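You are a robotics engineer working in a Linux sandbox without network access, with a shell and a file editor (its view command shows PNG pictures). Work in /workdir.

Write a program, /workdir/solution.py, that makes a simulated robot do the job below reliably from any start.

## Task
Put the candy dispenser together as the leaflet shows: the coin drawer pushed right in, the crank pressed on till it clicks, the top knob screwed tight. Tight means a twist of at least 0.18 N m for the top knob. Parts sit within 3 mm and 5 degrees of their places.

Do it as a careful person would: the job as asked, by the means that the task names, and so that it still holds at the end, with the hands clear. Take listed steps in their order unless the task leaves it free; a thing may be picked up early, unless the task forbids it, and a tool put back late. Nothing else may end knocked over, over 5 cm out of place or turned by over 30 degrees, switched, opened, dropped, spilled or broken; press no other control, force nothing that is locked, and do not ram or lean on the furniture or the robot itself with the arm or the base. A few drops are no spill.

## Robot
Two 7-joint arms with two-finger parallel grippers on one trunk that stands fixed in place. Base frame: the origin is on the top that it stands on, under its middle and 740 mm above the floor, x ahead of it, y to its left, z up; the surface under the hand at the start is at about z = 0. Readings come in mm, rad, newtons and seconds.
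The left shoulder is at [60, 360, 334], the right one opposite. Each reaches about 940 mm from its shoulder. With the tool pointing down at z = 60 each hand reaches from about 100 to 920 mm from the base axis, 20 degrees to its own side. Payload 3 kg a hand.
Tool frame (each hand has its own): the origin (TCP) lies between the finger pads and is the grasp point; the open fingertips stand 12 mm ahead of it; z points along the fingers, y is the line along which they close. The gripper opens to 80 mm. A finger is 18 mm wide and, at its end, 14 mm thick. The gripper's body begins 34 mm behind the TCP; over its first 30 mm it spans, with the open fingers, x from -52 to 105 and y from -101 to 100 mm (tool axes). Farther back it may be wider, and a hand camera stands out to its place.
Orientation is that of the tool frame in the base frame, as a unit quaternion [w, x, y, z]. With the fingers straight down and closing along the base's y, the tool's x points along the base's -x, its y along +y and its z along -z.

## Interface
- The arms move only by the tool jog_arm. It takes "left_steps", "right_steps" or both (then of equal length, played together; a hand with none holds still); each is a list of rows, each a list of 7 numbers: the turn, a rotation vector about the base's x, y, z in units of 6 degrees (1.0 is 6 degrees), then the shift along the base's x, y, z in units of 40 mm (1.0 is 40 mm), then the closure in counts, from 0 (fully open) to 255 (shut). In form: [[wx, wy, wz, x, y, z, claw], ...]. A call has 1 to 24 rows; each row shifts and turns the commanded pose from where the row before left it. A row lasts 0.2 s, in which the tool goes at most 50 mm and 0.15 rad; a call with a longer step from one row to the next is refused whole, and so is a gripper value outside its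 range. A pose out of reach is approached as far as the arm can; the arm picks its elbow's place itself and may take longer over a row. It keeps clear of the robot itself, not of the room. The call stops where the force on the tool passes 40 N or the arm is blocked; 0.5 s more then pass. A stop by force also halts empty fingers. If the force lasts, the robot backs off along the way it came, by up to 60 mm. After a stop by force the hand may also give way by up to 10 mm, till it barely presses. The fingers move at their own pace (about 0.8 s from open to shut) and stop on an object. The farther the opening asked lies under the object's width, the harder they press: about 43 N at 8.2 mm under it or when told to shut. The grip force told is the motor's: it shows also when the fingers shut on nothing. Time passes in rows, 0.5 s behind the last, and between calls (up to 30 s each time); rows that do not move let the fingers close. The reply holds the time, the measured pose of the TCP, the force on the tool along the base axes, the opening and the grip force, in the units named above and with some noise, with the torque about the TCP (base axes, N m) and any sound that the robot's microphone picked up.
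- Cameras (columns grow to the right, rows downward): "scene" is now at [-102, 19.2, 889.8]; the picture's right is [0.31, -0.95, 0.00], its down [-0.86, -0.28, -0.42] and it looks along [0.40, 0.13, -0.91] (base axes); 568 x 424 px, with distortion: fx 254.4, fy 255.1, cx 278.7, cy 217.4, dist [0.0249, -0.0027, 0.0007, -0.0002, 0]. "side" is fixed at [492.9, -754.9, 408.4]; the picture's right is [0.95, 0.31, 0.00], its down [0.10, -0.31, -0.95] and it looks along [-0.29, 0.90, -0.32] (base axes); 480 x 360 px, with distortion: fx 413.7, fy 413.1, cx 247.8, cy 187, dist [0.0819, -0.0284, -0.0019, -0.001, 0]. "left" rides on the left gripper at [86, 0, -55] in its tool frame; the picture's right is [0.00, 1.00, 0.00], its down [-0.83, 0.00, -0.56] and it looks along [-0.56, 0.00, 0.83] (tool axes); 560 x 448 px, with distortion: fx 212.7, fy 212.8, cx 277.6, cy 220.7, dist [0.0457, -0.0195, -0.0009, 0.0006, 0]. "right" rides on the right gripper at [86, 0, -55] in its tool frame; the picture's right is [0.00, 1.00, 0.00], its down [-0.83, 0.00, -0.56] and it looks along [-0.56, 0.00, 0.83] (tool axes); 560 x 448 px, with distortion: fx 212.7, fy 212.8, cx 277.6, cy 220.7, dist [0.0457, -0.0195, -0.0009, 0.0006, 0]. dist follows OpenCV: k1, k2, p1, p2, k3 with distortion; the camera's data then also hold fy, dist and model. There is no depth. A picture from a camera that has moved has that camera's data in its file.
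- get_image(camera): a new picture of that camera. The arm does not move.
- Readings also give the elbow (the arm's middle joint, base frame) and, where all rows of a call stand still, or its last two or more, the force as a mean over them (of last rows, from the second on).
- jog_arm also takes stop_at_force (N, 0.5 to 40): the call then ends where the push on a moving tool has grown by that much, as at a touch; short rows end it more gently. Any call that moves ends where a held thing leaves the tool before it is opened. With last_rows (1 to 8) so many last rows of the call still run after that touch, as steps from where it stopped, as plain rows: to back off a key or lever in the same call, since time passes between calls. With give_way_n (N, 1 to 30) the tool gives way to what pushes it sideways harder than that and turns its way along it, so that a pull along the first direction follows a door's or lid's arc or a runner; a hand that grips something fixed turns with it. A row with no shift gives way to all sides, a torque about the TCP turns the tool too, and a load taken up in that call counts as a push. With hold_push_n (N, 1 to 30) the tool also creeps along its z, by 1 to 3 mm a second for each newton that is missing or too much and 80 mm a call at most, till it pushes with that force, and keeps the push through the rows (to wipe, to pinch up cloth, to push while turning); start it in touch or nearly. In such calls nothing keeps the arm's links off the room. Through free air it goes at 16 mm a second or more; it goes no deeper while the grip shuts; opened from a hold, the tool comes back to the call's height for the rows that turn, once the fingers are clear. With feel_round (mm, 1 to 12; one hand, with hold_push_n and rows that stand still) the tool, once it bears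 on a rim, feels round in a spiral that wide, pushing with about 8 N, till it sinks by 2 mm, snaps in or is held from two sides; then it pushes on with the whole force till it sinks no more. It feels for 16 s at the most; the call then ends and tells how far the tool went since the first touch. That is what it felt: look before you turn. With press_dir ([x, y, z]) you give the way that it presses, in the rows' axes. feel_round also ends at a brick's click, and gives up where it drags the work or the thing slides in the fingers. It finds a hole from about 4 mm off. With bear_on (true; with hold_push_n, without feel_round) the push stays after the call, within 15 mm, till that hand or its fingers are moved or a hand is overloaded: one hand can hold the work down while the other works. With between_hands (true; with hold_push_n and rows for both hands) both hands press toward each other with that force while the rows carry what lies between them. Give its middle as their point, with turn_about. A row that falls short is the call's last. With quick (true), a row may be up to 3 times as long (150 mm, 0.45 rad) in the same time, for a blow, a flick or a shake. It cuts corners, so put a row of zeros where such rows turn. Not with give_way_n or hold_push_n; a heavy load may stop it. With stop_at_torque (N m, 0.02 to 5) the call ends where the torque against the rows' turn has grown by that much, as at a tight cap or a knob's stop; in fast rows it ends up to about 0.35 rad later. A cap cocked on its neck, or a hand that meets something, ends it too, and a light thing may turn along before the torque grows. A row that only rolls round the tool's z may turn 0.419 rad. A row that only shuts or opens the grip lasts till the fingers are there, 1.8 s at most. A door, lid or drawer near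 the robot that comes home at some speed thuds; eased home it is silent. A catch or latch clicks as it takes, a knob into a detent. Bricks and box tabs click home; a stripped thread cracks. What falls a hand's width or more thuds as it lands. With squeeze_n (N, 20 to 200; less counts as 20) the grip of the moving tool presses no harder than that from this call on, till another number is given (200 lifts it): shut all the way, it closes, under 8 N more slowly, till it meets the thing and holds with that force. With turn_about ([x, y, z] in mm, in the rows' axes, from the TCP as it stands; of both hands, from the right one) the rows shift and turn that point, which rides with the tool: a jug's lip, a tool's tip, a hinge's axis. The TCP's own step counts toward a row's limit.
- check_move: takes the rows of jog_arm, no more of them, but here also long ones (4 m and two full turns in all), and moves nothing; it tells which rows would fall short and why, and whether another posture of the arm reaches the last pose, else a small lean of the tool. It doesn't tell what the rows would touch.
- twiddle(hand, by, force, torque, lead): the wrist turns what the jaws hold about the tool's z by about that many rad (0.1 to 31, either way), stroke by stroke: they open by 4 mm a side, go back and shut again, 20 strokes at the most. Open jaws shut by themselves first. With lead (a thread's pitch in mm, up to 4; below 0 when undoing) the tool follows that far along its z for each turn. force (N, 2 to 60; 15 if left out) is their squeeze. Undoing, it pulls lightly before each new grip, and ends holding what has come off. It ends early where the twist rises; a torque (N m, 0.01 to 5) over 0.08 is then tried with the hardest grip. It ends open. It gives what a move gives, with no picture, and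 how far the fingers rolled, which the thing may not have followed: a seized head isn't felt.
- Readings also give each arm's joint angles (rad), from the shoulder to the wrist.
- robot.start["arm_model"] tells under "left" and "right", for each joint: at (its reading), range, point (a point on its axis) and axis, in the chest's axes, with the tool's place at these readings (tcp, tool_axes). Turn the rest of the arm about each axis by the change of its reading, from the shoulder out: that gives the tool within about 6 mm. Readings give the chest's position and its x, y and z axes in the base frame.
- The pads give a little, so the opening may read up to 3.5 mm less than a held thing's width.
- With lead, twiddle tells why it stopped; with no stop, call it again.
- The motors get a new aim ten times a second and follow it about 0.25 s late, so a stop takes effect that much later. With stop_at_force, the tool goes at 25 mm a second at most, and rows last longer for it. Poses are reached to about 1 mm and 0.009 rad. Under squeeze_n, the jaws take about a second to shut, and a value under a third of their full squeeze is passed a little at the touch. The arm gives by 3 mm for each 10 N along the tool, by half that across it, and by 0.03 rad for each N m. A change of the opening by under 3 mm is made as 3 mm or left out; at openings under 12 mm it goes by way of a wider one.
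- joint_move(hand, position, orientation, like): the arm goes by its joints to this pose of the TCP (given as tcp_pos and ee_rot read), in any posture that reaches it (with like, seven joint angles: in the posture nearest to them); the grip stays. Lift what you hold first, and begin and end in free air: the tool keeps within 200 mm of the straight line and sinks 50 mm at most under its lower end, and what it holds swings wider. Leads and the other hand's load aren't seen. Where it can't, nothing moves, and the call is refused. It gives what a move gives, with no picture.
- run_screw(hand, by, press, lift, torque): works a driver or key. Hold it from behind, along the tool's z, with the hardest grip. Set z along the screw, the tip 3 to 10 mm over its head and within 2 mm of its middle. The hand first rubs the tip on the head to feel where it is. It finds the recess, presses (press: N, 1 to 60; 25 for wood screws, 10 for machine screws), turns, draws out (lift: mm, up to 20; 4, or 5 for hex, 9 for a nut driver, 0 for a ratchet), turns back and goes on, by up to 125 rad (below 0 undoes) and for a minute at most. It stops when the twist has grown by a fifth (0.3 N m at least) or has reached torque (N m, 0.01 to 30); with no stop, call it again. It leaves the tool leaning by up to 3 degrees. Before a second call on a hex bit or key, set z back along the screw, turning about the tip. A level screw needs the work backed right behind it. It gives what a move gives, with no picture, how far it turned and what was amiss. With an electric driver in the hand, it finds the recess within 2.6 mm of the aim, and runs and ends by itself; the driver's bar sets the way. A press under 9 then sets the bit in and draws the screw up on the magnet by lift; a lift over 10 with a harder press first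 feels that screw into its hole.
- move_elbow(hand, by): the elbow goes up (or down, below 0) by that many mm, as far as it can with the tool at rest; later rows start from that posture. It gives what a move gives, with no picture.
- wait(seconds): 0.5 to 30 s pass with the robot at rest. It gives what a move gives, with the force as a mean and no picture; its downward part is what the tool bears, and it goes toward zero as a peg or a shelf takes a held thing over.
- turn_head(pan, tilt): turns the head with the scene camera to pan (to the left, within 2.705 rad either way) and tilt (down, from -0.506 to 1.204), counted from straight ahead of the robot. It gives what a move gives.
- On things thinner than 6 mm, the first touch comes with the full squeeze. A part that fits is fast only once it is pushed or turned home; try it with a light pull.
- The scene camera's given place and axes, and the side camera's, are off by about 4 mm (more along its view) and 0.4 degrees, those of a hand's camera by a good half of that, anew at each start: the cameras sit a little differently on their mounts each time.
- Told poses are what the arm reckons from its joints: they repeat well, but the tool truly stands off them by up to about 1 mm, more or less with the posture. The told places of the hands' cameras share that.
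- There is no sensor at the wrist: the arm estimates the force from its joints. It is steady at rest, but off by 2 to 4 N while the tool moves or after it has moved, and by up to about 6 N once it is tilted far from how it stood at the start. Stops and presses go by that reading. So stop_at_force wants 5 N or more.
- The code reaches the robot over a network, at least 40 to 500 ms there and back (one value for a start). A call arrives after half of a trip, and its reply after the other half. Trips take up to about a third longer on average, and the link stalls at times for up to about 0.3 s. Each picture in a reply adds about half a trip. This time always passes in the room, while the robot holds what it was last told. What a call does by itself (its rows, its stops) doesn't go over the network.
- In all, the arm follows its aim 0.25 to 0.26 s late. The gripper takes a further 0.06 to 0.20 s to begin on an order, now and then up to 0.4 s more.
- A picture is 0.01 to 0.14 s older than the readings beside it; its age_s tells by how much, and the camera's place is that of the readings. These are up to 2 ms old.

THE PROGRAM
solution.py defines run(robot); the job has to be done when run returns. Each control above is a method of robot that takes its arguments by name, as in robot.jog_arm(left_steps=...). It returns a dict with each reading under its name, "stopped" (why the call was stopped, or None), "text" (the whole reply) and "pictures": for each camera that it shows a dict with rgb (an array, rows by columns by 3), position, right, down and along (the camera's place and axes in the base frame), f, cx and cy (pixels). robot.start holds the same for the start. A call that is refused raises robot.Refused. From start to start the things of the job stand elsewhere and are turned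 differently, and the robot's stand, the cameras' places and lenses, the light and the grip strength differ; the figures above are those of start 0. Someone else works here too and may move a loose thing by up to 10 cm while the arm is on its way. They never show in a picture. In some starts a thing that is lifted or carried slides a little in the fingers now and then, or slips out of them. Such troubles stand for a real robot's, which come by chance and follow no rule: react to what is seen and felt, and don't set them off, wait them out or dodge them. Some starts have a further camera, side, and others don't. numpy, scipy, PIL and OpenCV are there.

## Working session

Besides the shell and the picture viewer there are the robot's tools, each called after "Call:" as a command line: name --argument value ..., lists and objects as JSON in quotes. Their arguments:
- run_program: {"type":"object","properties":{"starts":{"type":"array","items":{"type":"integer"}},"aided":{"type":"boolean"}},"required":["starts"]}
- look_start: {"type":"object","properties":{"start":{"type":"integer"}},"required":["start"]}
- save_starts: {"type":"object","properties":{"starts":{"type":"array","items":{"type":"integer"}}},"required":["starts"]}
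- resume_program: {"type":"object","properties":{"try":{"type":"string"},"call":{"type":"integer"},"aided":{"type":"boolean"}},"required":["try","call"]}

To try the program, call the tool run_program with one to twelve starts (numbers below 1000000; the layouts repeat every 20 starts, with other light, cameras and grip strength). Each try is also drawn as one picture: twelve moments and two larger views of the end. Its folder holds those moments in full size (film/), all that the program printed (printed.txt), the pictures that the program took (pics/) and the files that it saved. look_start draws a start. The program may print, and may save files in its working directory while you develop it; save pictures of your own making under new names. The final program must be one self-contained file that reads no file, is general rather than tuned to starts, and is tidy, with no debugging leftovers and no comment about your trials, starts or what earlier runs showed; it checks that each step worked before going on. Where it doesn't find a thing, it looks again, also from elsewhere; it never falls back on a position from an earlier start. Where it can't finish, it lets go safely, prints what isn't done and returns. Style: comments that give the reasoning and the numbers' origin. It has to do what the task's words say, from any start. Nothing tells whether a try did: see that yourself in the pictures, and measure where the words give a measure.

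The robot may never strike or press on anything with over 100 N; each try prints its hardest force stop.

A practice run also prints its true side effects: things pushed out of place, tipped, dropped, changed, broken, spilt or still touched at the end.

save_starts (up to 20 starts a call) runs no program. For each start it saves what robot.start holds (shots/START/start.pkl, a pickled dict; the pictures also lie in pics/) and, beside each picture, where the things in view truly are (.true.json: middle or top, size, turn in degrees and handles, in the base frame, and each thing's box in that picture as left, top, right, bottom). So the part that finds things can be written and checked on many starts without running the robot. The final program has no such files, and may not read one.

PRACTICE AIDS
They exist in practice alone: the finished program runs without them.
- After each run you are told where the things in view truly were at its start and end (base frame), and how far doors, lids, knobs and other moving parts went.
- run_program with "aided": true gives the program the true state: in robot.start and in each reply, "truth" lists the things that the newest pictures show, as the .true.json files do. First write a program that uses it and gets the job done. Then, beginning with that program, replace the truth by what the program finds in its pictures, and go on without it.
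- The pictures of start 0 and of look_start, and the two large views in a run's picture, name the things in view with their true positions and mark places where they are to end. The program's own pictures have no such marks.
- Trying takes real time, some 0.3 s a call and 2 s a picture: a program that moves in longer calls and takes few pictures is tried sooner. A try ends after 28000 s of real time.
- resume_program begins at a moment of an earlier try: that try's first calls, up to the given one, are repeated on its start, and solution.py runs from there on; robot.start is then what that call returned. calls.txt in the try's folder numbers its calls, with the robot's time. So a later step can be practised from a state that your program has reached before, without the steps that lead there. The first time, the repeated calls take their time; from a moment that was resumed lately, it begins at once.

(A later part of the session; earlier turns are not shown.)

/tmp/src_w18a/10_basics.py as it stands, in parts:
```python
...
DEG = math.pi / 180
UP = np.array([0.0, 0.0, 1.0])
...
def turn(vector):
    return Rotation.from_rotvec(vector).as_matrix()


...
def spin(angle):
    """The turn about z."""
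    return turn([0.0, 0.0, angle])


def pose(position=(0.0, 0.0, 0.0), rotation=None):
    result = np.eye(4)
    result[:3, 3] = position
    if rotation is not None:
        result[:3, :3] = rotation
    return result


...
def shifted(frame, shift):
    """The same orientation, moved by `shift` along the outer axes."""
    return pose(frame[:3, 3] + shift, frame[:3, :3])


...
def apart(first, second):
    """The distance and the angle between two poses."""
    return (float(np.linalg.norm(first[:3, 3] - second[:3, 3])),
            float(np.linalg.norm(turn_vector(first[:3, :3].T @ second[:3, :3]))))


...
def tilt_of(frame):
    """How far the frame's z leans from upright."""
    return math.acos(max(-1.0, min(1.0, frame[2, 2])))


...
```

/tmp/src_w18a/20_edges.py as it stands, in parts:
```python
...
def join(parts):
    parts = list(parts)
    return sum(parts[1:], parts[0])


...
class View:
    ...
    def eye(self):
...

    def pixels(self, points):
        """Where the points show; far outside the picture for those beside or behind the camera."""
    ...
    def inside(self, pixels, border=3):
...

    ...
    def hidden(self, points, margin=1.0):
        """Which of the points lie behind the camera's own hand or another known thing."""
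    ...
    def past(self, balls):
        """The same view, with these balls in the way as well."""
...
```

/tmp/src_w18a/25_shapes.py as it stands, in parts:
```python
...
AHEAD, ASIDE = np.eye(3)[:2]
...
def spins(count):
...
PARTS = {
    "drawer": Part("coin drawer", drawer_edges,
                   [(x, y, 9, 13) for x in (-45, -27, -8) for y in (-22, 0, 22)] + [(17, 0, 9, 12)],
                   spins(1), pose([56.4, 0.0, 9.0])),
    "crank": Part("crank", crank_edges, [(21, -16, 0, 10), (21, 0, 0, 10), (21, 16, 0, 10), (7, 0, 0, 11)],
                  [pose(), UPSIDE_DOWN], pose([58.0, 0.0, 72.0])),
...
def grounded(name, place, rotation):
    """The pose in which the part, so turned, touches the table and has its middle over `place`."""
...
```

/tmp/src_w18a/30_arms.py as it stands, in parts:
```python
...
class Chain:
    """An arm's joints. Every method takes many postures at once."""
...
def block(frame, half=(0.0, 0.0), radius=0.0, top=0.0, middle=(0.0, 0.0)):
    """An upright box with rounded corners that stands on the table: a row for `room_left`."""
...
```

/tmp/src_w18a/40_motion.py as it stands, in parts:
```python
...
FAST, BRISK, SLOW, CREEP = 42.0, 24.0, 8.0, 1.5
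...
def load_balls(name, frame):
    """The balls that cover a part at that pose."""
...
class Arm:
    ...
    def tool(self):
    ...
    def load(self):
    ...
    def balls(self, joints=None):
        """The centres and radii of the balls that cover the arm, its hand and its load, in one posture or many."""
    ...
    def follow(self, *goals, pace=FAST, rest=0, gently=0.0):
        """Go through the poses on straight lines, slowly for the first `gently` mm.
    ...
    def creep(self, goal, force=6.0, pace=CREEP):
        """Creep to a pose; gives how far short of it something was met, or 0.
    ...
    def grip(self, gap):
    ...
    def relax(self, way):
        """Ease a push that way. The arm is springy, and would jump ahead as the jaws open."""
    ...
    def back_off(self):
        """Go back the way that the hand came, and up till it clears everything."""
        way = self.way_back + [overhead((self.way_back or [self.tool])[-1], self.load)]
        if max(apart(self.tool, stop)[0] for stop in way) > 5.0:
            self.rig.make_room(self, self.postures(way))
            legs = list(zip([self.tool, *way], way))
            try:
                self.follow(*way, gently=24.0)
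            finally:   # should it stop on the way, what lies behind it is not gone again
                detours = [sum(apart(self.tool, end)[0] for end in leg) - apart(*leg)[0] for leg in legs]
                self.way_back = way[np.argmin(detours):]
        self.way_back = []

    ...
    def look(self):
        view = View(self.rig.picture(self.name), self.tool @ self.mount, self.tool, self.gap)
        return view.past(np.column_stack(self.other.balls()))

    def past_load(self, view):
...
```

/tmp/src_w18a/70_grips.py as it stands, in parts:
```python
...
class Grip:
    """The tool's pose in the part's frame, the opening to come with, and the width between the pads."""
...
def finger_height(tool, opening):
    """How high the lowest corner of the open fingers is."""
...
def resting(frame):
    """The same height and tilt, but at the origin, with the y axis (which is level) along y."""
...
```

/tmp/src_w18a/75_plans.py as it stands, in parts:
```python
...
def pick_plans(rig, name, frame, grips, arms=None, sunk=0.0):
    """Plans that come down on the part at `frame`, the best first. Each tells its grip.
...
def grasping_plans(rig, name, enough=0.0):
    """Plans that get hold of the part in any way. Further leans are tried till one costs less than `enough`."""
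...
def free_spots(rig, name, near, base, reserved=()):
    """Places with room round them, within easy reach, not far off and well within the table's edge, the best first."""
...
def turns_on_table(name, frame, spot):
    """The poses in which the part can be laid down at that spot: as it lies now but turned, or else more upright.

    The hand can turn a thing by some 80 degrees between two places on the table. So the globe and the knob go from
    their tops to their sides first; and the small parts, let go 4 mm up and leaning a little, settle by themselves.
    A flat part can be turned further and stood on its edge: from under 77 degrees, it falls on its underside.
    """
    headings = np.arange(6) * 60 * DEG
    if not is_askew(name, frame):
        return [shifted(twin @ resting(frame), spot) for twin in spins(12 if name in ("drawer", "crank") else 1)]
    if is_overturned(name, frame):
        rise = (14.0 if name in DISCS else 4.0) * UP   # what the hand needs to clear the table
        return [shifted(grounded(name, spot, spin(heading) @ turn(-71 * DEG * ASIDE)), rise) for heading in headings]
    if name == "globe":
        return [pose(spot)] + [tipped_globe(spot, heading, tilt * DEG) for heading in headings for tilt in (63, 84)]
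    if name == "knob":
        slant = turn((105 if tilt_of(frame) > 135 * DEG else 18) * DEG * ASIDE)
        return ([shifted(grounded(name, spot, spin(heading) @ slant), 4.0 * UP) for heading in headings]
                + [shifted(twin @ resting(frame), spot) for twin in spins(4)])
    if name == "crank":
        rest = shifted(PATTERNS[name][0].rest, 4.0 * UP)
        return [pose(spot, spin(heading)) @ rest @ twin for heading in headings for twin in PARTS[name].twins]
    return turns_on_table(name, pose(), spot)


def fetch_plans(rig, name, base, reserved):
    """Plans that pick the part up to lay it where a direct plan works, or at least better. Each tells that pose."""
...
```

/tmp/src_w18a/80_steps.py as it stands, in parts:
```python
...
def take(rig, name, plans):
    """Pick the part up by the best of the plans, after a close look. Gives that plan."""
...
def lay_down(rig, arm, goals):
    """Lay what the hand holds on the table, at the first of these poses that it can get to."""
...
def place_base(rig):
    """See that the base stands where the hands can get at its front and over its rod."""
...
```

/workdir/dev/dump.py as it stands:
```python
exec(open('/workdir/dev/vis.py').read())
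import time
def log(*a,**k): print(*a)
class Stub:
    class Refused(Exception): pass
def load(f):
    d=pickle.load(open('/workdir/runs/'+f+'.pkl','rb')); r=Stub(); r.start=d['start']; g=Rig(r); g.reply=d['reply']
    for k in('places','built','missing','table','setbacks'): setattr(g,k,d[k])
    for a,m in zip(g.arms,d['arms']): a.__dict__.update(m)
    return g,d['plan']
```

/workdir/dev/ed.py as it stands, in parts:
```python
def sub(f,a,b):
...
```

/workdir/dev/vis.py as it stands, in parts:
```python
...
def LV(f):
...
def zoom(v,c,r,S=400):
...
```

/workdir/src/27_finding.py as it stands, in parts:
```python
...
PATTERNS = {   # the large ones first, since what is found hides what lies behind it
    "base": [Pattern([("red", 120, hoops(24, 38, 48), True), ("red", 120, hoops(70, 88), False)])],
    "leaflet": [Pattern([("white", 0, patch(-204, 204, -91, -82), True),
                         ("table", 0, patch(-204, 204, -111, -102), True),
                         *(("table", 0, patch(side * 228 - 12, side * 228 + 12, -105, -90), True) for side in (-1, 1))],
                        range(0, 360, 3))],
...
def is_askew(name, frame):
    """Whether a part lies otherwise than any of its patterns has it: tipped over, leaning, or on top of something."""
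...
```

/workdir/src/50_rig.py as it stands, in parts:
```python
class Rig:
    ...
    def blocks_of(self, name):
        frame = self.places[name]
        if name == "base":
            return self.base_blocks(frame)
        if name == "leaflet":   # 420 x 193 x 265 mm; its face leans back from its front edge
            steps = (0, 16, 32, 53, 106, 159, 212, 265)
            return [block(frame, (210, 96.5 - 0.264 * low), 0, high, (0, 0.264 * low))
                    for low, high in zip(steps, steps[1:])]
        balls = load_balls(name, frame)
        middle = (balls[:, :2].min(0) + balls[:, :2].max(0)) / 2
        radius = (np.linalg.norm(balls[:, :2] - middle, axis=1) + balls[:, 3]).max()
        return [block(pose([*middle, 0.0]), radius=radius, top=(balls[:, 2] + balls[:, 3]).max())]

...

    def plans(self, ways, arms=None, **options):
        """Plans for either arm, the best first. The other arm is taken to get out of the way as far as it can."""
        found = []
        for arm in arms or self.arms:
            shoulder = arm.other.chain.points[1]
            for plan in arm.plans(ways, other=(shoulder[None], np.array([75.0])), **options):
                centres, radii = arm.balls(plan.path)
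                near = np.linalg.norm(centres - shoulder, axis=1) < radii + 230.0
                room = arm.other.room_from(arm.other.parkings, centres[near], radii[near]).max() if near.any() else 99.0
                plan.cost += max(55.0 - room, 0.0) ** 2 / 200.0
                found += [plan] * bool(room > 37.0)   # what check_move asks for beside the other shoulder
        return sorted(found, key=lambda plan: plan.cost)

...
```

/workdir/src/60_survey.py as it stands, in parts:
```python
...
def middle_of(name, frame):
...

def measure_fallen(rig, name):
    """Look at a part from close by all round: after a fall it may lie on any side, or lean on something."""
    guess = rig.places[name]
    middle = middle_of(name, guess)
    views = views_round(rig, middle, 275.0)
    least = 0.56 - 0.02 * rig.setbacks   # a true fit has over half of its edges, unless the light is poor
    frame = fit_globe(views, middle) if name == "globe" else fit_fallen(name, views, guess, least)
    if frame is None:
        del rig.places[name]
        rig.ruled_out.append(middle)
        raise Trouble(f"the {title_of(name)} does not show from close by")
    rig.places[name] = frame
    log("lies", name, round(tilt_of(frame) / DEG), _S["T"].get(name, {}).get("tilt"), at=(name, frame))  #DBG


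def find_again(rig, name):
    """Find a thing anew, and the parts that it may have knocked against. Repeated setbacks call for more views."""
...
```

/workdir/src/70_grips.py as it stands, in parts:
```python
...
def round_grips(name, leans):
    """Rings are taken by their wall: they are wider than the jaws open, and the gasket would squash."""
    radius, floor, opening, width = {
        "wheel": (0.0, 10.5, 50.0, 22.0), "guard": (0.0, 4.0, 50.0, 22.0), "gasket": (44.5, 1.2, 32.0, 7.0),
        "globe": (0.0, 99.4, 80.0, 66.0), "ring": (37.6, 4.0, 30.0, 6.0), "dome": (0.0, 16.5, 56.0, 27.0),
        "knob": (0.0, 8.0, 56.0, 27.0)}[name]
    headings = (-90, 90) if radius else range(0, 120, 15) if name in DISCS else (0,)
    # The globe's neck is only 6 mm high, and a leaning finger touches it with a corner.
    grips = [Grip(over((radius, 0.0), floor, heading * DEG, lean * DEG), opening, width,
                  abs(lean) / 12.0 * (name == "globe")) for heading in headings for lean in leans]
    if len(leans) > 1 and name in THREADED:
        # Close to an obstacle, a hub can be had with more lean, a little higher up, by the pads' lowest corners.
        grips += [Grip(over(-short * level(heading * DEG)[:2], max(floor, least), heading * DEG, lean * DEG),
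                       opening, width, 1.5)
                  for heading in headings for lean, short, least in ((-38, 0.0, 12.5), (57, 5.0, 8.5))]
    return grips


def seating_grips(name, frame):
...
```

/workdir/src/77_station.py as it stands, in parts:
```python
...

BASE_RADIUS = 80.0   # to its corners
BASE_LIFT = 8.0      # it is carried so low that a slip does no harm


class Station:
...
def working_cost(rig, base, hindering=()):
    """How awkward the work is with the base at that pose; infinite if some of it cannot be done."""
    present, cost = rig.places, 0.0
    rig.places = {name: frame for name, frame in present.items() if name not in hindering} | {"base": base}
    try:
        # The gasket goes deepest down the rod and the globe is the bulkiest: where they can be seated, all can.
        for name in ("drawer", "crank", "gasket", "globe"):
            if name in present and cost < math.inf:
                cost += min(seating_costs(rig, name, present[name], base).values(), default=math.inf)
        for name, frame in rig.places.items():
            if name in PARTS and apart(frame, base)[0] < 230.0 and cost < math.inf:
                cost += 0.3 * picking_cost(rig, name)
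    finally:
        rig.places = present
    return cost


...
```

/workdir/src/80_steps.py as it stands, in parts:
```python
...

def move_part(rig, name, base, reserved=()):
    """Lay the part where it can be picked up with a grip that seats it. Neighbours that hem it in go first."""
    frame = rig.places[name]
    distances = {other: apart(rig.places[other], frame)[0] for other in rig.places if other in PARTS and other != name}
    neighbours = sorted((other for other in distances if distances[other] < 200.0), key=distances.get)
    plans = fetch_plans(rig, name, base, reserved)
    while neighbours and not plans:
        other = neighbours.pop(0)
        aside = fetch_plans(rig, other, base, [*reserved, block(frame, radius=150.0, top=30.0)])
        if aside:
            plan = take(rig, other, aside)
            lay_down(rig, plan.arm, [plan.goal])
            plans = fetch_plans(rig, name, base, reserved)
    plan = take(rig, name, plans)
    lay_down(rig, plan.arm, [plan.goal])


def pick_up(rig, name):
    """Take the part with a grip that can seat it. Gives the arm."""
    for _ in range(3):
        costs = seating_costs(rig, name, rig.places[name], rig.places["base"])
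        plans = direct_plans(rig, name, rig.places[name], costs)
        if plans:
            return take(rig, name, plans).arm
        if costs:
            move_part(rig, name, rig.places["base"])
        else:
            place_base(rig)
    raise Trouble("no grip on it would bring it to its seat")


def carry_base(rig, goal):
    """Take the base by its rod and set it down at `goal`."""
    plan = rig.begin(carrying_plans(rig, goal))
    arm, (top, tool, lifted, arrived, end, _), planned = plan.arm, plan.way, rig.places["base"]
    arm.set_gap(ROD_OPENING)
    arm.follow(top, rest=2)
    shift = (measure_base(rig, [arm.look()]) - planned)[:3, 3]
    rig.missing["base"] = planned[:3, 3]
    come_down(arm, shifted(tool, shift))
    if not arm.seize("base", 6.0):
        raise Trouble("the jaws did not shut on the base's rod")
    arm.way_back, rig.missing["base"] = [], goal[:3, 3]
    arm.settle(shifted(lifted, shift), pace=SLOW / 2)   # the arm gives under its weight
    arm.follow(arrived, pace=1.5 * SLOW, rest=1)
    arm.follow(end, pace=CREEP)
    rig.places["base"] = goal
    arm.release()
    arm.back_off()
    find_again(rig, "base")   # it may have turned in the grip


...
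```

```bash
cd /workdir && sed -n 1,40p src/10_basics.py && sed -n '/^class View/,/^class Edges/p' src/20_edges.py && cat > /tmp/t3.py <<'E'
exec(open('/workdir/dev/vis.py').read())
ims=[]
for k in range(46,59):
    f='runs/091_start201/v%03d.pkl'%k
    d=pickle.load(open(f,'rb')); v=LV(f)
    p=np.array([[65,442,16.]])
    if v.inside(v.pixels(p))[0]:
        print(k,d['arm'],v.eye.round(),v.hidden(p)); ims.append(zoom(v,p[0],90,300))
cv2.imwrite('/tmp/a.png',np.hstack(ims[:6])[...,::-1])
E
python3 /tmp/t3.py
```

```text
import copy
import itertools
import math

import cv2
import numpy as np
from scipy.spatial.transform import Rotation

# Lengths are in mm, angles in rad, forces in N. A pose is a 4 x 4 matrix.

DEG = math.pi / 180
UP = np.array([0.0, 0.0, 1.0])
HANDS = ("left", "right")


class Trouble(Exception):
    """A step did not work. The caller tries again, or gives up safely."""


def turn(vector):
    return Rotation.from_rotvec(vector).as_matrix()


def turn_vector(matrix):
    return Rotation.from_matrix(matrix).as_rotvec()


def spin(angle):
    """The turn about z."""
    return turn([0.0, 0.0, angle])


def pose(position=(0.0, 0.0, 0.0), rotation=None):
    result = np.eye(4)
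    result[:3, 3] = position
    if rotation is not None:
        result[:3, :3] = rotation
    return result


class View:
    """A picture with its lens and the pose of its camera (x right, y down, z ahead)."""

    def __init__(self, picture, camera, tool=None, gap=None):
        self.rgb = picture["rgb"]
        self.smooth = cv2.GaussianBlur(self.rgb.astype(np.float32), (0, 0), 0.6)
        self.focal = np.array([picture["f"], picture.get("fy", picture["f"])])
        self.centre = np.array([picture["cx"], picture["cy"]])
        self.dist = np.array(picture.get("dist", [0.0] * 5), float)
        self.camera, self.tool, self.gap = camera, tool, gap
        self.blocked = []   # further things in the way: functions of (points, eye)

    @property
    def eye(self):
        return self.camera[:3, 3]

    def pixels(self, points):
        """Where the points show; far outside the picture for those beside or behind the camera."""
        local = (np.asarray(points, float) - self.eye) @ self.camera[:3, :3]
        depth = np.maximum(local[..., 2], 1e-3)
        x, y = local[..., 0] / depth, local[..., 1] / depth
        square = np.minimum(x * x + y * y, 3.2)   # the lens's polynomial holds only to the corners
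        k1, k2, p1, p2, k3 = self.dist
        gain = 1 + square * (k1 + square * (k2 + square * k3))
        flat = np.stack([x * gain + 2 * p1 * x * y + p2 * (square + 2 * x * x),
                         y * gain + p1 * (square + 2 * y * y) + 2 * p2 * x * y], -1)
        return np.clip(flat * self.focal + self.centre, -2e4, 2e4)

    def inside(self, pixels, border=3):
        height, width = self.rgb.shape[:2]
        return ((pixels >= border) & (pixels < [width - border, height - border])).all(-1)

    def sample(self, pixels, image=None):
        grid = np.asarray(pixels, np.float32)
        return cv2.remap(self.smooth if image is None else image, grid[..., 0], grid[..., 1],
                         cv2.INTER_LINEAR, borderMode=cv2.BORDER_REPLICATE)

    def hidden(self, points, margin=1.0):
        """Which of the points lie behind the camera's own hand or another known thing."""
        result = np.zeros(len(points), bool)
        if self.tool is not None:
            to_tool = inverse(self.tool)
            local, eye = carry(to_tool, points), carry(to_tool, self.eye)
            for low, high in hand_boxes(self.gap):
                result |= behind_box(local, eye, low - margin, high + margin)
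        for blocks in self.blocked:
            result |= blocks(points, self.eye)
        return result

    def past(self, balls):
        """The same view, with these balls in the way as well."""
        view = copy.copy(self)
        view.blocked = self.blocked + [lambda points, eye: behind_balls(points, eye, balls)]
        return view

    def normals(self, edges):
        """The pixels of the edge points, and the unit vectors across the edges there, outwards."""
        pixels = self.pixels(edges.point)
        along = unit(self.pixels(edges.point + 0.1 * edges.along) - pixels)
        across = np.stack([along[:, 1], -along[:, 0]], 1)
        outward = ((self.pixels(edges.point + 0.1 * edges.out) - pixels) * across).sum(1)
        return pixels, across * np.where(outward < 0, -1.0, 1.0)[:, None]

    def find_edges(self, pixels, across, colour, reach):
        """For each point, how many pixels off the edge lies (within `reach`), and its contrast."""
        steps = np.arange(-reach - 1.0, reach + 1.01, 0.5)
        along = across[:, ::-1] * [1.0, -1.0]
        grid = pixels[:, None] + steps[None, :, None] * across[:, None]
        profile = sum(self.sample(grid + side * along[:, None]) for side in (-1.0, 0.0, 1.0)) / 3
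        slope = profile[:, 2:] - profile[:, :-2]
        strength = np.where(colour.any(1)[:, None], np.einsum("nsk,nk->ns", slope, colour),
                            np.linalg.norm(slope, axis=2) / math.sqrt(3))
        middle = strength[:, 1:-1]
        peak = (middle >= strength[:, :-2]) & (middle >= strength[:, 2:])
        # Of two edges of like contrast, the nearer one is taken.
        best = np.argmax(np.where(peak, middle, 0.0) * (1 - 0.5 * (steps[2:-2] / reach) ** 2), 1)
        rows = np.arange(len(pixels))
        before, top, after = (strength[rows, best + k] for k in range(3))
        vertex = 0.25 * (before - after) / np.minimum(before - 2 * top + after, -1e-6)
        return steps[best + 2] + np.clip(vertex, -0.5, 0.5), np.where(peak[rows, best], np.maximum(top, 0), 0.0)


class Fit:
    """A fitted pose. `support` is the share of the edge points in view that lie on an edge."""

    def __init__(self, frame, support, count):
        self.frame, self.support, self.count = frame, support, count


def fit(views, shape, guess, spread, reach=(6, 4, 2.5, 1.5, 1.5), faint=6.0):
    """The pose near `guess` at which the edges of `shape` lie best on those in the views.

    shape(eye, up) gives the edges that show from a point, both in the thing's own frame.
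    `spread` is how far the guess may be off: three shifts and three turns along its
    own axes, 0 for what is known. `reach` is the width of the search in each round,
    in pixels, and `faint` the contrast below which an edge counts for less.
    """
    spread = np.maximum(np.asarray(spread, float), 1e-6)
    change, support, count = np.zeros(6), 0.0, 0
    for width in reach:
        frame = nudged(guess, change)
        slopes, offsets, trust = [], [], []
        for view in views:
            local = shape(carry(inverse(frame), view.eye), frame[2, :3])
            edges = local.placed(frame)
            keep = view.inside(view.pixels(edges.point)) & ~view.hidden(edges.point)
            if not keep.any():
                continue
            local, edges = local.only(keep), edges.only(keep)
            pixels, across = view.normals(edges)
            offset, contrast = view.find_edges(pixels, across, edges.colour, width)
            moves = [view.pixels(carry(nudged(guess, change + 1e-3 * step), local.point)) - pixels
                     for step in np.eye(6)]
            slopes.append(np.stack([(move * across).sum(1) / 1e-3 for move in moves], 1))
            offsets.append(offset)
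            trust.append(np.minimum(contrast / faint, 1.0) ** 2)
        if not slopes:
            return Fit(frame, 0.0, 0)
        slopes, offsets, trust = np.concatenate(slopes), np.concatenate(offsets), np.concatenate(trust)
        step = np.zeros(6)
        for scale in np.geomspace(width, max(width / 5, 0.35), 6):
            # Neighbouring points share their errors, so each counts as good to a pixel only.
            weight = trust / (1 + ((offsets - slopes @ step) / scale) ** 2) ** 2
            step = np.linalg.solve((slopes.T * weight) @ slopes + np.diag(spread ** -2.0),
                                   (slopes.T * weight) @ offsets - change / spread ** 2)
        change += step
        support = float(np.mean(trust * (np.abs(offsets - slopes @ step) < 0.8)))
        count = len(offsets)
    return Fit(nudged(guess, change), support, count)


def best_fit(views, shape, guess, spread, apart_by=3.0, **options):
    """The best of several fits that begin round the guess: a small thing's edges are easily mistaken."""
    starts = [np.zeros(3)] + [apart_by * level(k * 60 * DEG) for k in range(6)]
    return max((fit(views, shape, shifted(guess, start), spread, **options) for start in starts),
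               key=lambda found: found.support)


# ---------------------------------------------------------------------------
# The hand's own shape, and where its camera truly sits
# ---------------------------------------------------------------------------

# The hand camera in the tool frame, as the robot tells it on average.
MOUNT = pose([85.6, 0.0, -54.6], np.array([[0.0, -0.8273, -0.5618], [1.0, 0.0, 0.0], [0.0, -0.5618, 0.8273]]))


def hand_boxes(gap):
    """The body and the fingers as they show to the hand's camera: boxes in the tool frame."""
    boxes = [(np.array([-21.0, -102.0, -100.0]), np.array([21.0, 102.0, -34.0]))]
    for inner, outer, back, front in ((0.0, 15.0, -6.0, 10.5), (8.0, 21.0, -14.0, -6.0), (12.0, 27.0, -34.0, -14.0)):
        for side in (-1, 1):
            near, far = sorted((side * (gap / 2 + inner), side * (gap / 2 + outer)))
            boxes.append((np.array([-9.0, near, back]), np.array([9.0, far, front])))
    return boxes


def finger_edges(gap):
    """The edges of both fingers that face the camera, as measured in pictures of the hand."""
    parts = []
    for side in (-1, 1):
        def edge(start, end, out, colour, step):
            start, end = ((x, side * (gap / 2 + y), z) for x, y, z in (start, end))
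            return line(start, end, (1.0, 0.0, 0.0), unit([out[0], side * out[1], out[2]]), colour, step=step)

        parts += [
            edge((8.8, 9.5, -3.9), (8.8, 9.5, 8.6), (0, 1, 0), DARK, 0.5),       # black pad against white finger
            edge((8.8, 14.6, -3.9), (8.8, 14.6, 8.6), (0, 1, 0), ANY, 1.0),      # the finger's outer side
            edge((8.8, 2.0, 10.03), (8.8, 8.0, 10.03), (0, 0, 1), DARK, 0.5),    # the pad's end
            edge((8.8, 10.5, 10.14), (8.8, 13.5, 10.14), (0, 0, 1), ANY, 0.5),   # the finger's end
            edge((7.5, 8.49, -5.03), (-7.5, 8.49, -5.03), (0, 1, -1), DARK, 0.7),   # the pad's back
            edge((9.0, 16.9, -6.94), (10.3, 24.84, -20.89), (0, 1, 1), ANY, 1.0),   # the slant above it
            edge((10.5, 25.42, -23.44), (10.5, 25.42, -29.44), (0, 1, 0), ANY, 1.0),
        ]
    return join(parts)


def true_mount(picture, gap):
    """The camera's pose in the tool frame, from where the open fingers show in its picture.

    The told mount is off by a few mm, which is more than the parts' play.
    """
    view, edges = View(picture, MOUNT), finger_edges(gap)
    fits = [fit([view], lambda eye, up: edges, pose([0.0, y, z]), [2, 2, 2, 0.004, 0.004, 0.004], faint=15.0)
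            for y in (-2.5, 0.0, 2.5) for z in (-2.5, 0.0, 2.5)]
    best = max(fits, key=lambda found: found.support)
    return Fit(inverse(best.frame) @ MOUNT, best.support, best.count)
46 right [240. -42. 448.] [ True]
48 left [380. 472. 443.] [False]
49 left [380. 151. 443.] [False]
52 left [230. 192. 443.] [False]
55 left [ 83. 273. 443.] [False]
56 left [ 80. 444. 443.] [False]
57 left [200. 601. 443.] [False]
```

View /tmp/a.png

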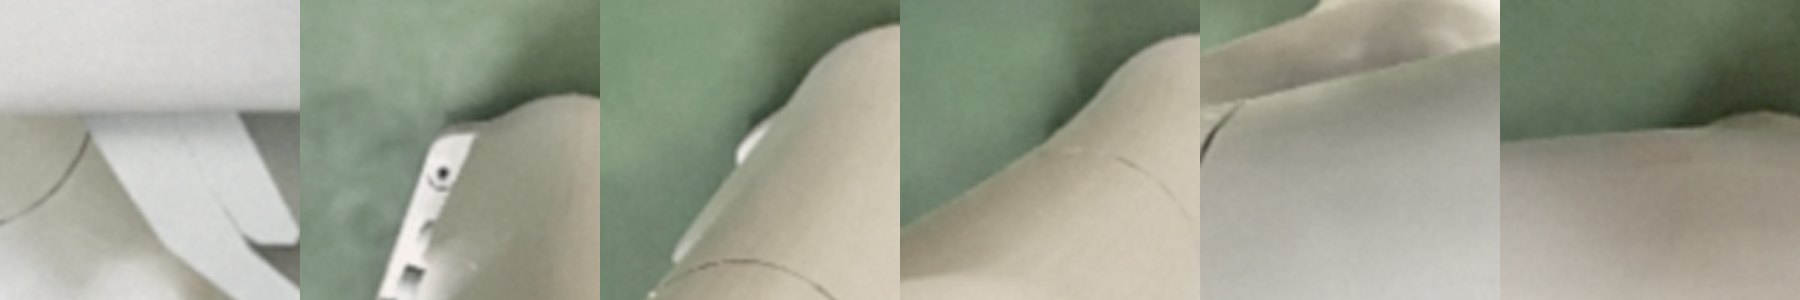

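```bash
cd /workdir && grep -n "def behind_balls" -A12 src/*.py && cat > /tmp/e.py <<'E'
exec(open('/workdir/dev/ed.py').read())
sub('10_basics.py','import copy\n','import contextlib\nimport copy\n')
sub('40_motion.py','''        return view.past(np.column_stack(self.other.balls()))
''','''        return view.past(np.vstack([np.column_stack(self.other.balls()), np.column_stack(self.balls())[Chain.UPPER]]))
''')
sub('50_rig.py','''        balls = load_balls(name, frame)
        middle = (balls''','''        balls = load_balls(name, frame)
        if name == "crank":
            return [block(pose([x, y, 0.0]), radius=size, top=z + size) for x, y, z, size in balls]
        middle = (balls''')
sub('50_rig.py','''    def plans(self, ways, arms=None''','''    @contextlib.contextmanager
    def supposing(self, gone, **places):
        """For planning as if the things `gone` were not there, and others at these places."""
        present = self.places
        self.places = {name: frame for name, frame in present.items() if name not in gone} | places
        try:
            yield
        finally:
            self.places = present

    def plans(self, ways, arms=None''')
sub('77_station.py','''    rig.places = {name: frame for name, frame in present.items() if name not in hindering} | {"base": base}
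    try:
''','''    with rig.supposing(hindering, base=base):
''')
sub('77_station.py','''    finally:
        rig.places = present
    return cost''','''    return cost''')
sub('70_grips.py','''                  for heading in headings for lean, short, least in ((-38, 0.0, 12.5), (57, 5.0, 8.5))]
''','''                  for heading in headings for lean, short, least in ((-38, 0.0, 12.5), (57, 5.0, 8.5))]
    if len(leans) > 1 and radius:   # and a ring with something in it, with the jaws barely open
        grips += [Grip(grip.tool, width + 10.0, width, 1.5) for grip in grips]
''')
sub('60_survey.py','''def measure_fallen(rig, name):
''','''def measure_fallen(rig, name, in_doubt):
''')
sub('60_survey.py','''    least = 0.56 - 0.02 * rig.setbacks   # a true fit has over half of its edges, unless the light is poor
''','''    least = 0.62 - 0.04 * len(views) if in_doubt else 0.25   # few views are easily fitted by chance
''')
sub('60_survey.py','''        measure_fallen(rig, name)
''','''        measure_fallen(rig, name, name in doubts)
''')
sub('80_steps.py',open('/workdir/src/80_steps.py').read().split('def move_part')[1].split('def pick_up')[0].join(['def move_part','']),'''def hinderers(rig, name, base, spared):
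    """The neighbours but for which the part could be fetched, the nearest first."""
    def would_do(gone):
        with rig.supposing(gone):
            return bool(fetch_plans(rig, name, base, ()))

    distances = {other: apart(rig.places[other], rig.places[name])[0]
                 for other in rig.places if other in PARTS and other not in spared}
    near = sorted((other for other in distances if distances[other] < 260.0), key=distances.get)
    if not near or not would_do(near):
        return []
    for other in near[::-1]:
        if len(near) > 1 and would_do(set(near) - {other}):
            near.remove(other)
    return near


def move_part(rig, name, base, reserved=(), spared=()):
    """Lay the part where it can be picked up with a grip that seats it. What hems it in is moved first."""
    frame, spared = rig.places[name], (*spared, name)
    plans = fetch_plans(rig, name, base, reserved)
    for other in [] if plans else hinderers(rig, name, base, spared):
        move_part(rig, other, base, [*reserved, block(frame, radius=150.0, top=30.0)], spared)
        rig.missing[name] = middle_of(name, frame)   # it may have leant on the other
        find_again(rig, name)
        plans = fetch_plans(rig, name, base, reserved)
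    if not plans and not reserved and apart(frame, base)[0] < CLOSE_TO_BASE and "globe" not in rig.built:
        place_base(rig)
        plans = fetch_plans(rig, name, rig.places["base"], reserved)
    plan = take(rig, name, plans)
    lay_down(rig, plan.arm, [plan.goal])


''')
sub('77_station.py','''apart(frame, base)[0] < 230.0 and''','''apart(frame, base)[0] < CLOSE_TO_BASE and''')
sub('77_station.py','''BASE_RADIUS = 80.0   # to its corners
BASE_LIFT = 8.0      # it is carried so low that a slip does no harm
''','''BASE_RADIUS = 80.0      # to its corners
CLOSE_TO_BASE = 230.0   # from its middle: the base is in the way of a hand that picks something up there
BASE_LIFT = 8.0         # it is carried so low that a slip does no harm
''')
sub('80_steps.py','''    arm.follow(end, pace=CREEP)
''','''    if arm.creep(end, force=20.0):   # its own weight, 13 N, and a touch: it may have slid down in the fingers
        arm.relax(-UP)
''')
E
python3 /tmp/e.py; grep -n "measure_fallen\|fit_fallen" src/*.py; cat src/85_front.py | sed -n '/^def clear_out/,/^def /p'; grep -n "def clear_out" -A32 src/87_stack.py; cat > /tmp/t7.py <<'E'
exec(open('/workdir/dev/dump.py').read())
g,_=load('091_start201/d02'); print({k:v[:2,3].round().tolist() for k,v in g.places.items()})
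for sb in (1,4):
    g.setbacks=sb; t=time.time()
    print(len(fetch_plans(g,'crank',g.places['base'],())),hinderers(g,'crank',g.places['base'],('crank',)),time.time()-t)
    P=fetch_plans(g,'ring',g.places['base'],[block(g.places['crank'],radius=150,top=30)]); print([(p.arm.name,round(p.cost,1),p.grip.opening) for p in P[:4]],time.time()-t)
E
python3 /tmp/t7.py
```

```text
src/20_edges.py:177:def behind_balls(points, eye, balls):
src/20_edges.py-178-    """Which of the points any of the balls (rows of x, y, z, radius) hides from `eye`."""
src/20_edges.py-179-    way, to_ball = points - eye, balls[:, :3] - eye
src/20_edges.py-180-    along, square = way @ to_ball.T, (way ** 2).sum(1)[:, None]
src/20_edges.py-181-    share = np.clip(along / square, 0.0, 1.0)
src/20_edges.py-182-    return (share * (share * square - 2 * along) + (to_ball ** 2).sum(1) < balls[:, 3] ** 2).any(1)
src/20_edges.py-183-
src/20_edges.py-184-
src/20_edges.py-185-class View:
src/20_edges.py-186-    """A picture with its lens and the pose of its camera (x right, y down, z ahead)."""
src/20_edges.py-187-
src/20_edges.py-188-    def __init__(self, picture, camera, tool=None, gap=None):
src/20_edges.py-189-        self.rgb = picture["rgb"]
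src/60_survey.py:188:def fit_fallen(name, views, guess, least):
src/60_survey.py:211:def measure_fallen(rig, name, in_doubt):
src/60_survey.py:217:    frame = fit_globe(views, middle) if name == "globe" else fit_fallen(name, views, guess, least)
src/60_survey.py:236:        measure_fallen(rig, name, name in doubts)
def clear_out(rig):
    """Take the hands away from the work. One that holds the base waits till the other is off the front."""
    for arm in rig.arms:
        if arm.other.holds == "base" and arm.way_back and apart(arm.tool, arm.way_back[0])[0] < 70.0:
            arm.follow(arm.way_back.pop(0), pace=SLOW)
    for arm in sorted(rig.arms, key=lambda arm: -arm.tool[2, 3]):
        if arm.holds == "base":
            arm.relax(-UP)
            arm.holds = None
            arm.grip(ROD_OPENING)
        try:
            arm.back_off()
        except Trouble:   # where the robot will not go straight on, its joints may find a way
            if rig.reply["stopped"] or not rig.park(arm):
                raise
            arm.way_back = []


def insert_drawer(rig, arm):
{'base': [407.0, 347.0], 'leaflet': [588.0, -120.0], 'dome': [363.0, 618.0], 'guard': [72.0, -183.0], 'wheel': [249.0, 273.0], 'ring': [258.0, -48.0], 'globe': [489.0, 204.0], 'crank': [256.0, -30.0], 'gasket': [380.0, -240.0], 'knob': [440.0, -90.0]}
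0 [] 7.703286170959473
[('left', 2.6, 30.0), ('left', 2.7, 30.0), ('left', 2.7, 30.0), ('left', 2.8, 30.0)] 18.84725832939148
0 [] 6.548647165298462
[('left', 2.4, 30.0), ('left', 2.4, 30.0), ('left', 2.5, 30.0), ('left', 2.7, 30.0)] 21.546356678009033
```

```bash
cd /workdir && cat > /tmp/t7.py <<'E'
exec(open('/workdir/dev/dump.py').read())
g,_=load('091_start201/d02'); F=g.places['crank']; print(F, is_askew('crank',F))
with g.supposing(['ring','knob','gasket','guard']):
    P=grasping_plans(g,'crank'); print(len(P))
    picks={}
    for p in P: picks.setdefault((p.arm,p.grip),p)
    for p in list(picks.values())[:30]: print(p.arm.name,round(p.cost,1),p.grip.width,p.grip.tool[:3,3],p.grip.tool[:3,1],p.grip.tool[:3,2])
E
python3 /tmp/t7.py
```

```text
[[ -0.81   0.55   0.21 255.79]
 [ -0.58  -0.8   -0.12 -29.79]
 [  0.1   -0.22   0.97  10.39]
 [  0.     0.     0.     1.  ]] True
282
left 0.1 46.0 [21.69 -0.81  3.64] [-0.02 -0.98 -0.22] [ 0.59  0.16 -0.79]
left 0.1 46.0 [21.69 -0.81  3.63] [-0.02 -0.98 -0.22] [ 0.41  0.19 -0.89]
left 0.1 46.0 [21.65 -0.72  3.22] [-0.02 -0.98 -0.22] [ 0.71  0.14 -0.69]
left 0.2 46.0 [21.61 -0.65  2.91] [-0.02 -0.98 -0.22] [ 0.16  0.21 -0.97]
right 0.2 46.0 [21.68 -0.79  3.52] [0.02 0.98 0.22] [ 0.36  0.19 -0.91]
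right 0.2 46.0 [21.69 -0.81  3.63] [-0.02 -0.98 -0.22] [ 0.41  0.19 -0.89]
left 0.2 46.0 [21.69 -0.81  3.64] [0.02 0.98 0.22] [-0.74  0.16 -0.65]
left 0.2 46.0 [21.69 -0.81  3.63] [0.02 0.98 0.22] [-0.59  0.19 -0.79]
right 0.2 46.0 [21.69 -0.81  3.64] [-0.02 -0.98 -0.22] [ 0.59  0.16 -0.79]
left 0.2 46.0 [21.65 -0.72  3.22] [0.02 0.98 0.22] [-0.84  0.14 -0.53]
right 0.2 46.0 [21.65 -0.72  3.22] [-0.02 -0.98 -0.22] [ 0.71  0.14 -0.69]
left 0.2 46.0 [21.61 -0.65  2.91] [0.02 0.98 0.22] [-0.36  0.21 -0.91]
left 0.2 46.0 [21.61 -0.65  2.91] [0.02 0.98 0.22] [-0.1   0.22 -0.97]
left 0.2 46.0 [21.61 -0.65  2.91] [0.02 0.98 0.22] [ 0.14  0.21 -0.97]
left 0.2 46.0 [21.68 -0.79  3.52] [0.02 0.98 0.22] [ 0.36  0.19 -0.91]
right 0.3 46.0 [21.61 -0.65  2.91] [-0.02 -0.98 -0.22] [ 0.16  0.21 -0.97]
right 0.3 46.0 [21.61 -0.65  2.91] [0.02 0.98 0.22] [ 0.14  0.21 -0.97]
right 0.5 13.0 [22.12 17.3   7.63] [ 0.99  0.02 -0.1 ] [-0.08  0.81 -0.58]
right 0.5 13.0 [ 21.61 -19.65   2.91] [ 0.99  0.02 -0.1 ] [-0.09  0.68 -0.73]
right 0.5 13.0 [22.08 17.39  7.22] [ 0.99  0.02 -0.1 ] [-0.07  0.89 -0.44]
right 0.5 13.0 [22.12 17.3   7.62] [ 0.99  0.02 -0.1 ] [-0.09  0.68 -0.73]
right 0.5 13.0 [ 21.61 -19.65   2.91] [ 0.99  0.02 -0.1 ] [-0.08  0.81 -0.58]
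left 0.5 13.0 [ 21.61 -19.65   2.91] [-0.99 -0.02  0.1 ] [-0.1  -0.04 -0.99]
left 0.5 13.0 [22.02 17.5   6.71] [-0.99 -0.02  0.1 ] [-0.1  -0.04 -0.99]
left 0.5 13.0 [21.82 17.92  4.85] [-0.99 -0.02  0.1 ] [-0.1   0.22 -0.97]
left 0.5 13.0 [ 21.61 -19.65   2.91] [-0.99 -0.02  0.1 ] [-0.09 -0.3  -0.95]
left 0.5 13.0 [22.12 17.3   7.62] [-0.99 -0.02  0.1 ] [-0.09 -0.3  -0.95]
left 0.5 13.0 [ 21.61 -19.65   2.91] [-0.99 -0.02  0.1 ] [-0.08 -0.49 -0.87]
left 0.5 13.0 [22.12 17.3   7.63] [-0.99 -0.02  0.1 ] [-0.08 -0.49 -0.87]
left 0.5 13.0 [ 21.61 -19.65   2.91] [-0.99 -0.02  0.1 ] [-0.07 -0.62 -0.78]
```

```bash
cd /workdir && cat > /tmp/t7.py <<'E'
exec(open('/workdir/dev/dump.py').read())
g,_=load('091_start201/d02'); F=g.places['crank']; B=g.places['base']
with g.supposing(['ring','knob','gasket','guard']):
    print(len(fetch_plans(g,'crank',B,())))
    S=free_spots(g,'crank',F[:3,3],B); print(S[:3])
    P=grasping_plans(g,'crank'); G=turns_on_table('crank',F,S[0]); print(G[0],is_askew('crank',G[0]))
    for p in P[:3]: print([round(finger_height(go@p.grip.tool,p.grip.opening),1) for go in G[:2]],[len(pick_plans(g,'crank',go,[p.grip],[p.arm],4.0)) for go in G])
E
python3 /tmp/t7.py
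```

```text
0
[array([290., -30.,   0.]), array([320.,  30.,   0.]), array([320., -90.,   0.])]
[[  0.98   0.     0.19 277.  ]
 [  0.     1.     0.   -30.  ]
 [ -0.19   0.     0.98  15.7 ]
 [  0.     0.     0.     1.  ]] True
[np.float64(-9.6), np.float64(-17.2)] [0, 0, 0, 0, 0, 0, 0, 0, 0, 0, 0, 0]
[np.float64(-8.7), np.float64(-17.4)] [0, 0, 0, 0, 0, 0, 0, 0, 0, 0, 0, 0]
[np.float64(-9.6), np.float64(-17.2)] [0, 0, 0, 0, 0, 0, 0, 0, 0, 0, 0, 0]
```

```bash
cd /workdir && cat > /tmp/e.py <<'E'
exec(open('/workdir/dev/ed.py').read())
sub('75_plans.py','''    if name == "knob":
        slant = turn((105 if tilt_of(frame) > 135 * DEG else 18) * DEG * ASIDE)
        return ([shifted(grounded(name, spot, spin(heading) @ slant), 4.0 * UP) for heading in headings]
                + [shifted(twin @ resting(frame), spot) for twin in spins(4)])
    if name == "crank":
        rest = shifted(PATTERNS[name][0].rest, 4.0 * UP)
        return [pose(spot, spin(heading)) @ rest @ twin for heading in headings for twin in PARTS[name].twins]
''','''    as_now = [shifted(twin @ resting(frame), spot) for twin in spins(4)]
    if name == "knob":
        slant = turn((105 if tilt_of(frame) > 135 * DEG else 18) * DEG * ASIDE)
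        return [shifted(grounded(name, spot, spin(heading) @ slant), 4.0 * UP) for heading in headings] + as_now
    if name == "crank":
        rest = shifted(PATTERNS[name][0].rest, 4.0 * UP)
        return [pose(spot, spin(heading)) @ rest @ twin for heading in headings for twin in PARTS[name].twins] + as_now
''')
E
python3 /tmp/e.py; cat > /tmp/t7.py <<'E'
exec(open('/workdir/dev/dump.py').read())
for d in ('d02','d05','d11'):
    g,_=load('091_start201/'+d); t=time.time()
    print(len(fetch_plans(g,'crank',g.places['base'],())),hinderers(g,'crank',g.places['base'],('crank',)),time.time()-t)
E
python3 /tmp/t7.py; ./build.sh dev/log.py dev/state.py dev/res.py
```

```text
0 ['ring'] 202.33047652244568
0 ['ring'] 156.5733880996704
0 ['ring'] 60.57682538032532
```

Call:
resume_program --try "090_start201" --call 361 --aided true

```text
start 201: the program ran to its end; ended at 978 s after 92 calls; force stops 0; side effects: none; picture: runs/092_start201/film.png
truly, at the start (base frame, mm): candy dispenser base middle [398.0, 371.0, 134.0], turned -81.0 degrees; dispensing wheel middle [254.0, 275.0, 11.0], turned -144.0 degrees; guard plate middle [75.0, -183.0, 9.0], turned -11.0 degrees; globe gasket middle [139.0, 104.0, 5.0], turned -41.0 degrees; dispenser globe middle [491.0, 203.0, 53.0], turned -100.0 degrees; top ring middle [260.0, -47.0, 6.0], turned 128.0 degrees; dispenser dome middle [367.0, 620.0, 14.0], turned -140.0 degrees; coin drawer middle [129.0, 558.0, 11.0], turned 108.0 degrees; dispenser crank middle [308.0, -328.0, 9.0], turned 31.0 degrees; top knob middle [416.0, -130.0, 13.0], turned -111.0 degrees; leaflet middle [594.0, -120.0, 133.0], turned -90.0 degrees
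truly, at the end (base frame, mm): candy dispenser base middle [409.0, 349.0, 134.0], turned 149.0 degrees; dispensing wheel middle [254.0, 275.0, 11.0], turned -144.0 degrees; guard plate middle [75.0, -183.0, 9.0], turned -11.0 degrees; globe gasket middle [139.0, 104.0, 5.0], turned -41.0 degrees; dispenser globe middle [491.0, 203.0, 53.0], turned -100.0 degrees; top ring middle [260.0, -47.0, 6.0], turned 128.0 degrees; dispenser dome middle [367.0, 620.0, 14.0], turned -140.0 degrees; coin drawer middle [430.0, 383.0, 20.0], turned 149.0 degrees; dispenser crank middle [444.0, 410.0, 72.0], turned -31.0 degrees; top knob middle [416.0, -130.0, 13.0], turned -111.0 degrees
 780/  0 v0 SETBACK resumed [d01]
 978/ 59 v12 END
```

```bash
cd /workdir && grep -v " find " runs/092_start201/log.txt | cut -c1-200; for s in 199 203 206; do echo == $s; grep -B2 -A1 "SETBACK" runs/090_start$s/log.txt | grep -v "hollow\| find " | cut -c1-260; done
```

```text
 780/  0 v0 STEP putting on the crank
 780/  0 v0 SETBACK resumed [d01]
 784/  1 v0    > heard: thud, thud
 822/ 38 v5 fallen crank 4 0.65 [(0.67, 70), (0.66, 75), (0.66, 70), (0.66, 15), (0.65, 105), (0.65, 15)]
 822/ 38 v5 lies crank 11 101 | true-est [ 1.   0.3 -0. ] yaw -0
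 861/ 49 v5 take crank right lean 15 cost 3.44
 866/ 50 v7 lying crank 0.52 60 | true-est [-0.7 -0.2 -0. ] yaw -0
 890/ 51 v7 laid crank 11 lean 15 short 1.30 | true-est [ 2.3 -1.   2. ] yaw -1
 905/ 54 v7 take crank left lean 52 cost 1.45
 910/ 56 v9 lying crank 0.71 60 | true-est [ 1.5 -0.4 -0. ] yaw -2
 926/ 57 v10 base 0.59 554 | true-est [0.7 2.3 0.5] yaw -0
 930/ 57 v11 base 0.41 345 | true-est [ 0.6  0.1 -0.3] yaw -0
 938/ 58 v11 holder right lean -25 0.21
 953/ 58 v12 base 0.38 345 | true-est [ 0.5  0.1 -0.3] yaw -0
 953/ 59 v12 in hand crank 45.20 (0.6, 52, array([-1.1,  0. , -0.1]), array([-0. ,  0.5,  0. ])) (0.71, 52, array([-2.4, -0. ,  0.8]), array([-0.7, -0.1,  0.4])) | true-est [0.7 1.7 0.1] yaw -0
 962/ 59 v12 on pin 1.97 | true-est [0.1 1.1 0.7] yaw -1
 965/ 59 v12    > heard: snap
 965/ 59 v12 push 14.00 True
 978/ 59 v12 END
== 199
 464/156 v28    > check right [183.  297.   25.7] head 19 lean -32 [ 0.9  0.7  0.5  1.1  0.2  1.7 -2.1] right hand would fall short: row 3, 4 (row 3: the arm would meet the robot's body; short by 71.0 mm and 0.0 rad; another posture of the arm reaches the last
 464/156 v28 barred right [183.  297.   25.7] [ 1.   0.7  0.4  1.1  0.2  1.7 -2.1] [d01]
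 464/156 v28 SETBACK no arm can get there [d02]
--
 496/167 v29    > check right [186.  297.   25.5] head 19 lean -27 [ 0.8  0.7  0.7  1.2 -0.   1.6 -2. ] right hand would fall short: row 3, 4 (row 3: the arm would meet the robot's body; short by 69.0 mm and 0.0 rad; another posture of the arm reaches the last
 496/167 v29 barred right [186.  297.   25.5] [ 0.8  0.7  0.7  1.2 -0.   1.6 -2. ] [d04]
 496/167 v29 SETBACK no arm can get there [d05]
--
 585/191 v33    > check right [186.4 297.3  25.7] head 20 lean -32 [ 0.7  0.9  1.1  1.1 -0.2  1.7 -1.9] right hand would fall short: row 3, 4 (row 3: the arm would meet the robot's body; short by 71.0 mm and 0.0 rad; another posture of the arm reaches the last
 585/191 v33 barred right [186.4 297.3  25.7] [ 0.6  0.9  1.1  1.1 -0.3  1.7 -1.9] [d06]
 585/191 v33 SETBACK no arm can get there [d07]
--
 694/218 v41    > check right [186.2 296.8  27.7] head 20 lean -38 [ 1.4  0.8 -0.4  1.   0.7  1.9 -2.3] right hand would fall short: row 3, 4 (row 3: the arm would meet the robot's body; short by 69.0 mm and 0.0 rad; another posture of the arm reaches the last
 694/218 v41 barred right [186.2 296.8  27.7] [ 1.5  0.8 -0.5  1.   0.8  2.  -2.3] [d08]
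 694/218 v41 SETBACK no arm can get there [d09]
--
 796/251 v47    > heard: thud
 796/251 v47    > stopped in row 16 (right hand): the held thing left the tool; the commanded pose is now the measured one
 796/251 v47 SETBACK it slipped out of the fingers [d10]
--
 894/306 v53    > stopped in row 6 (left hand): the held thing left the tool; the commanded pose is now the measured one
 894/306 v53 SETBACK it slipped out of the fingers [d11]
--
1891/544 v140 in hand knob 26.20 (0.08, 78, array([-0.4, -0. , -0.6]), array([0. , 0.1, 0. ])) (0.63, 80, array([2.1, 0.2, 1.4]), array([ 0.1,  1.9, -0. ])) | true-est [ 0.4 -0.8 -4.9]
1899/545 v140 threading 270.03 | true-est [ 2.5  0.1 -3. ]
1899/545 v140 SETBACK its bore missed the rod [d12]
1908/546 v142 base 0.77 280 | true-est [-0.1 -0.2 -0.5] yaw -0
--
1908/546 v142 in hand knob 26.20 (0.62, 79, array([-0.1,  0. ,  0.1]), array([ 0. , -0.3,  0. ])) (0.67, 79, array([-1. ,  0.2,  1.2]), array([ 1.5, -2.9,  0. ])) | true-est [ 1.9  0.6 -3.4]
1916/546 v142 threading 269.95 | true-est [ 2.3  0.3 -2.9]
1916/546 v142 SETBACK its bore missed the rod [d13]
1928/546 v142 laid knob 0 lean -1 short 2.10 | true-est [ 0.9 -2.  -0. ]
== 203
 726/114 v62 rod [-0.2  0.2  0. ] 0.82 88
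 726/114 v62 in hand dome 26.50 (0.06, 98, array([-0.4, -0. ,  0.1]), array([ 0. , -0.1,  0. ])) (0.71, 97, array([-1.7, -0.1,  6.4]), array([-0. ,  0.5,  0. ])) | true-est [-0.1  0.8 -5.9]
 726/114 v62 SETBACK it slid in the fingers [d01]
 737/116 v64 base 0.42 928 | true-est [ 0.1  1.2 -0.2] yaw -0
--
 749/116 v64 threading 258.00 | true-est [-0.6 -0.9  0.3]
 753/116 v64 down 17.76 | true-est [ 0.1 -0.6  0.2]
 753/116 v64 SETBACK it stopped short of its seat [d02]
 757/117 v64    > heard: thud
 757/117 v64    > stopped (left hand): the held thing left the tool; the commanded pose is now the measured one
 757/117 v64 SETBACK it slipped out of the fingers [d03]
--
 905/143 v77 lying dome 0.91 140 | true-est [-0.7 -0.2  0. ]
 914/143 v77    > stopped in row 5 (left hand): the held thing left the tool; the commanded pose is now the measured one
 914/143 v77 SETBACK it slipped out of the fingers [d04]
--
 997/150 v84    > heard: thud
 997/150 v84    > stopped (left hand): the held thing left the tool; the commanded pose is now the measured one
 997/150 v84 SETBACK it slipped out of the fingers [d05]
== 206
 286/ 87 v20 lying crank 0.78 60 | true-est [ 0.4  0.2 -0. ] yaw 1
 303/ 88 v20 SETBACK no arm can get there [d01]
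 303/ 88 v20 SETBACK no arm can get there [d02]
 312/ 88 v20 laid crank 11 lean 52 short 0.55 | true-est [ 0.4  0.2 -0. ] yaw 0
```

Call:
resume_program --try "090_start201" --call 364 --aided true

```text
start 201: the simulator could not run this start; take another
```

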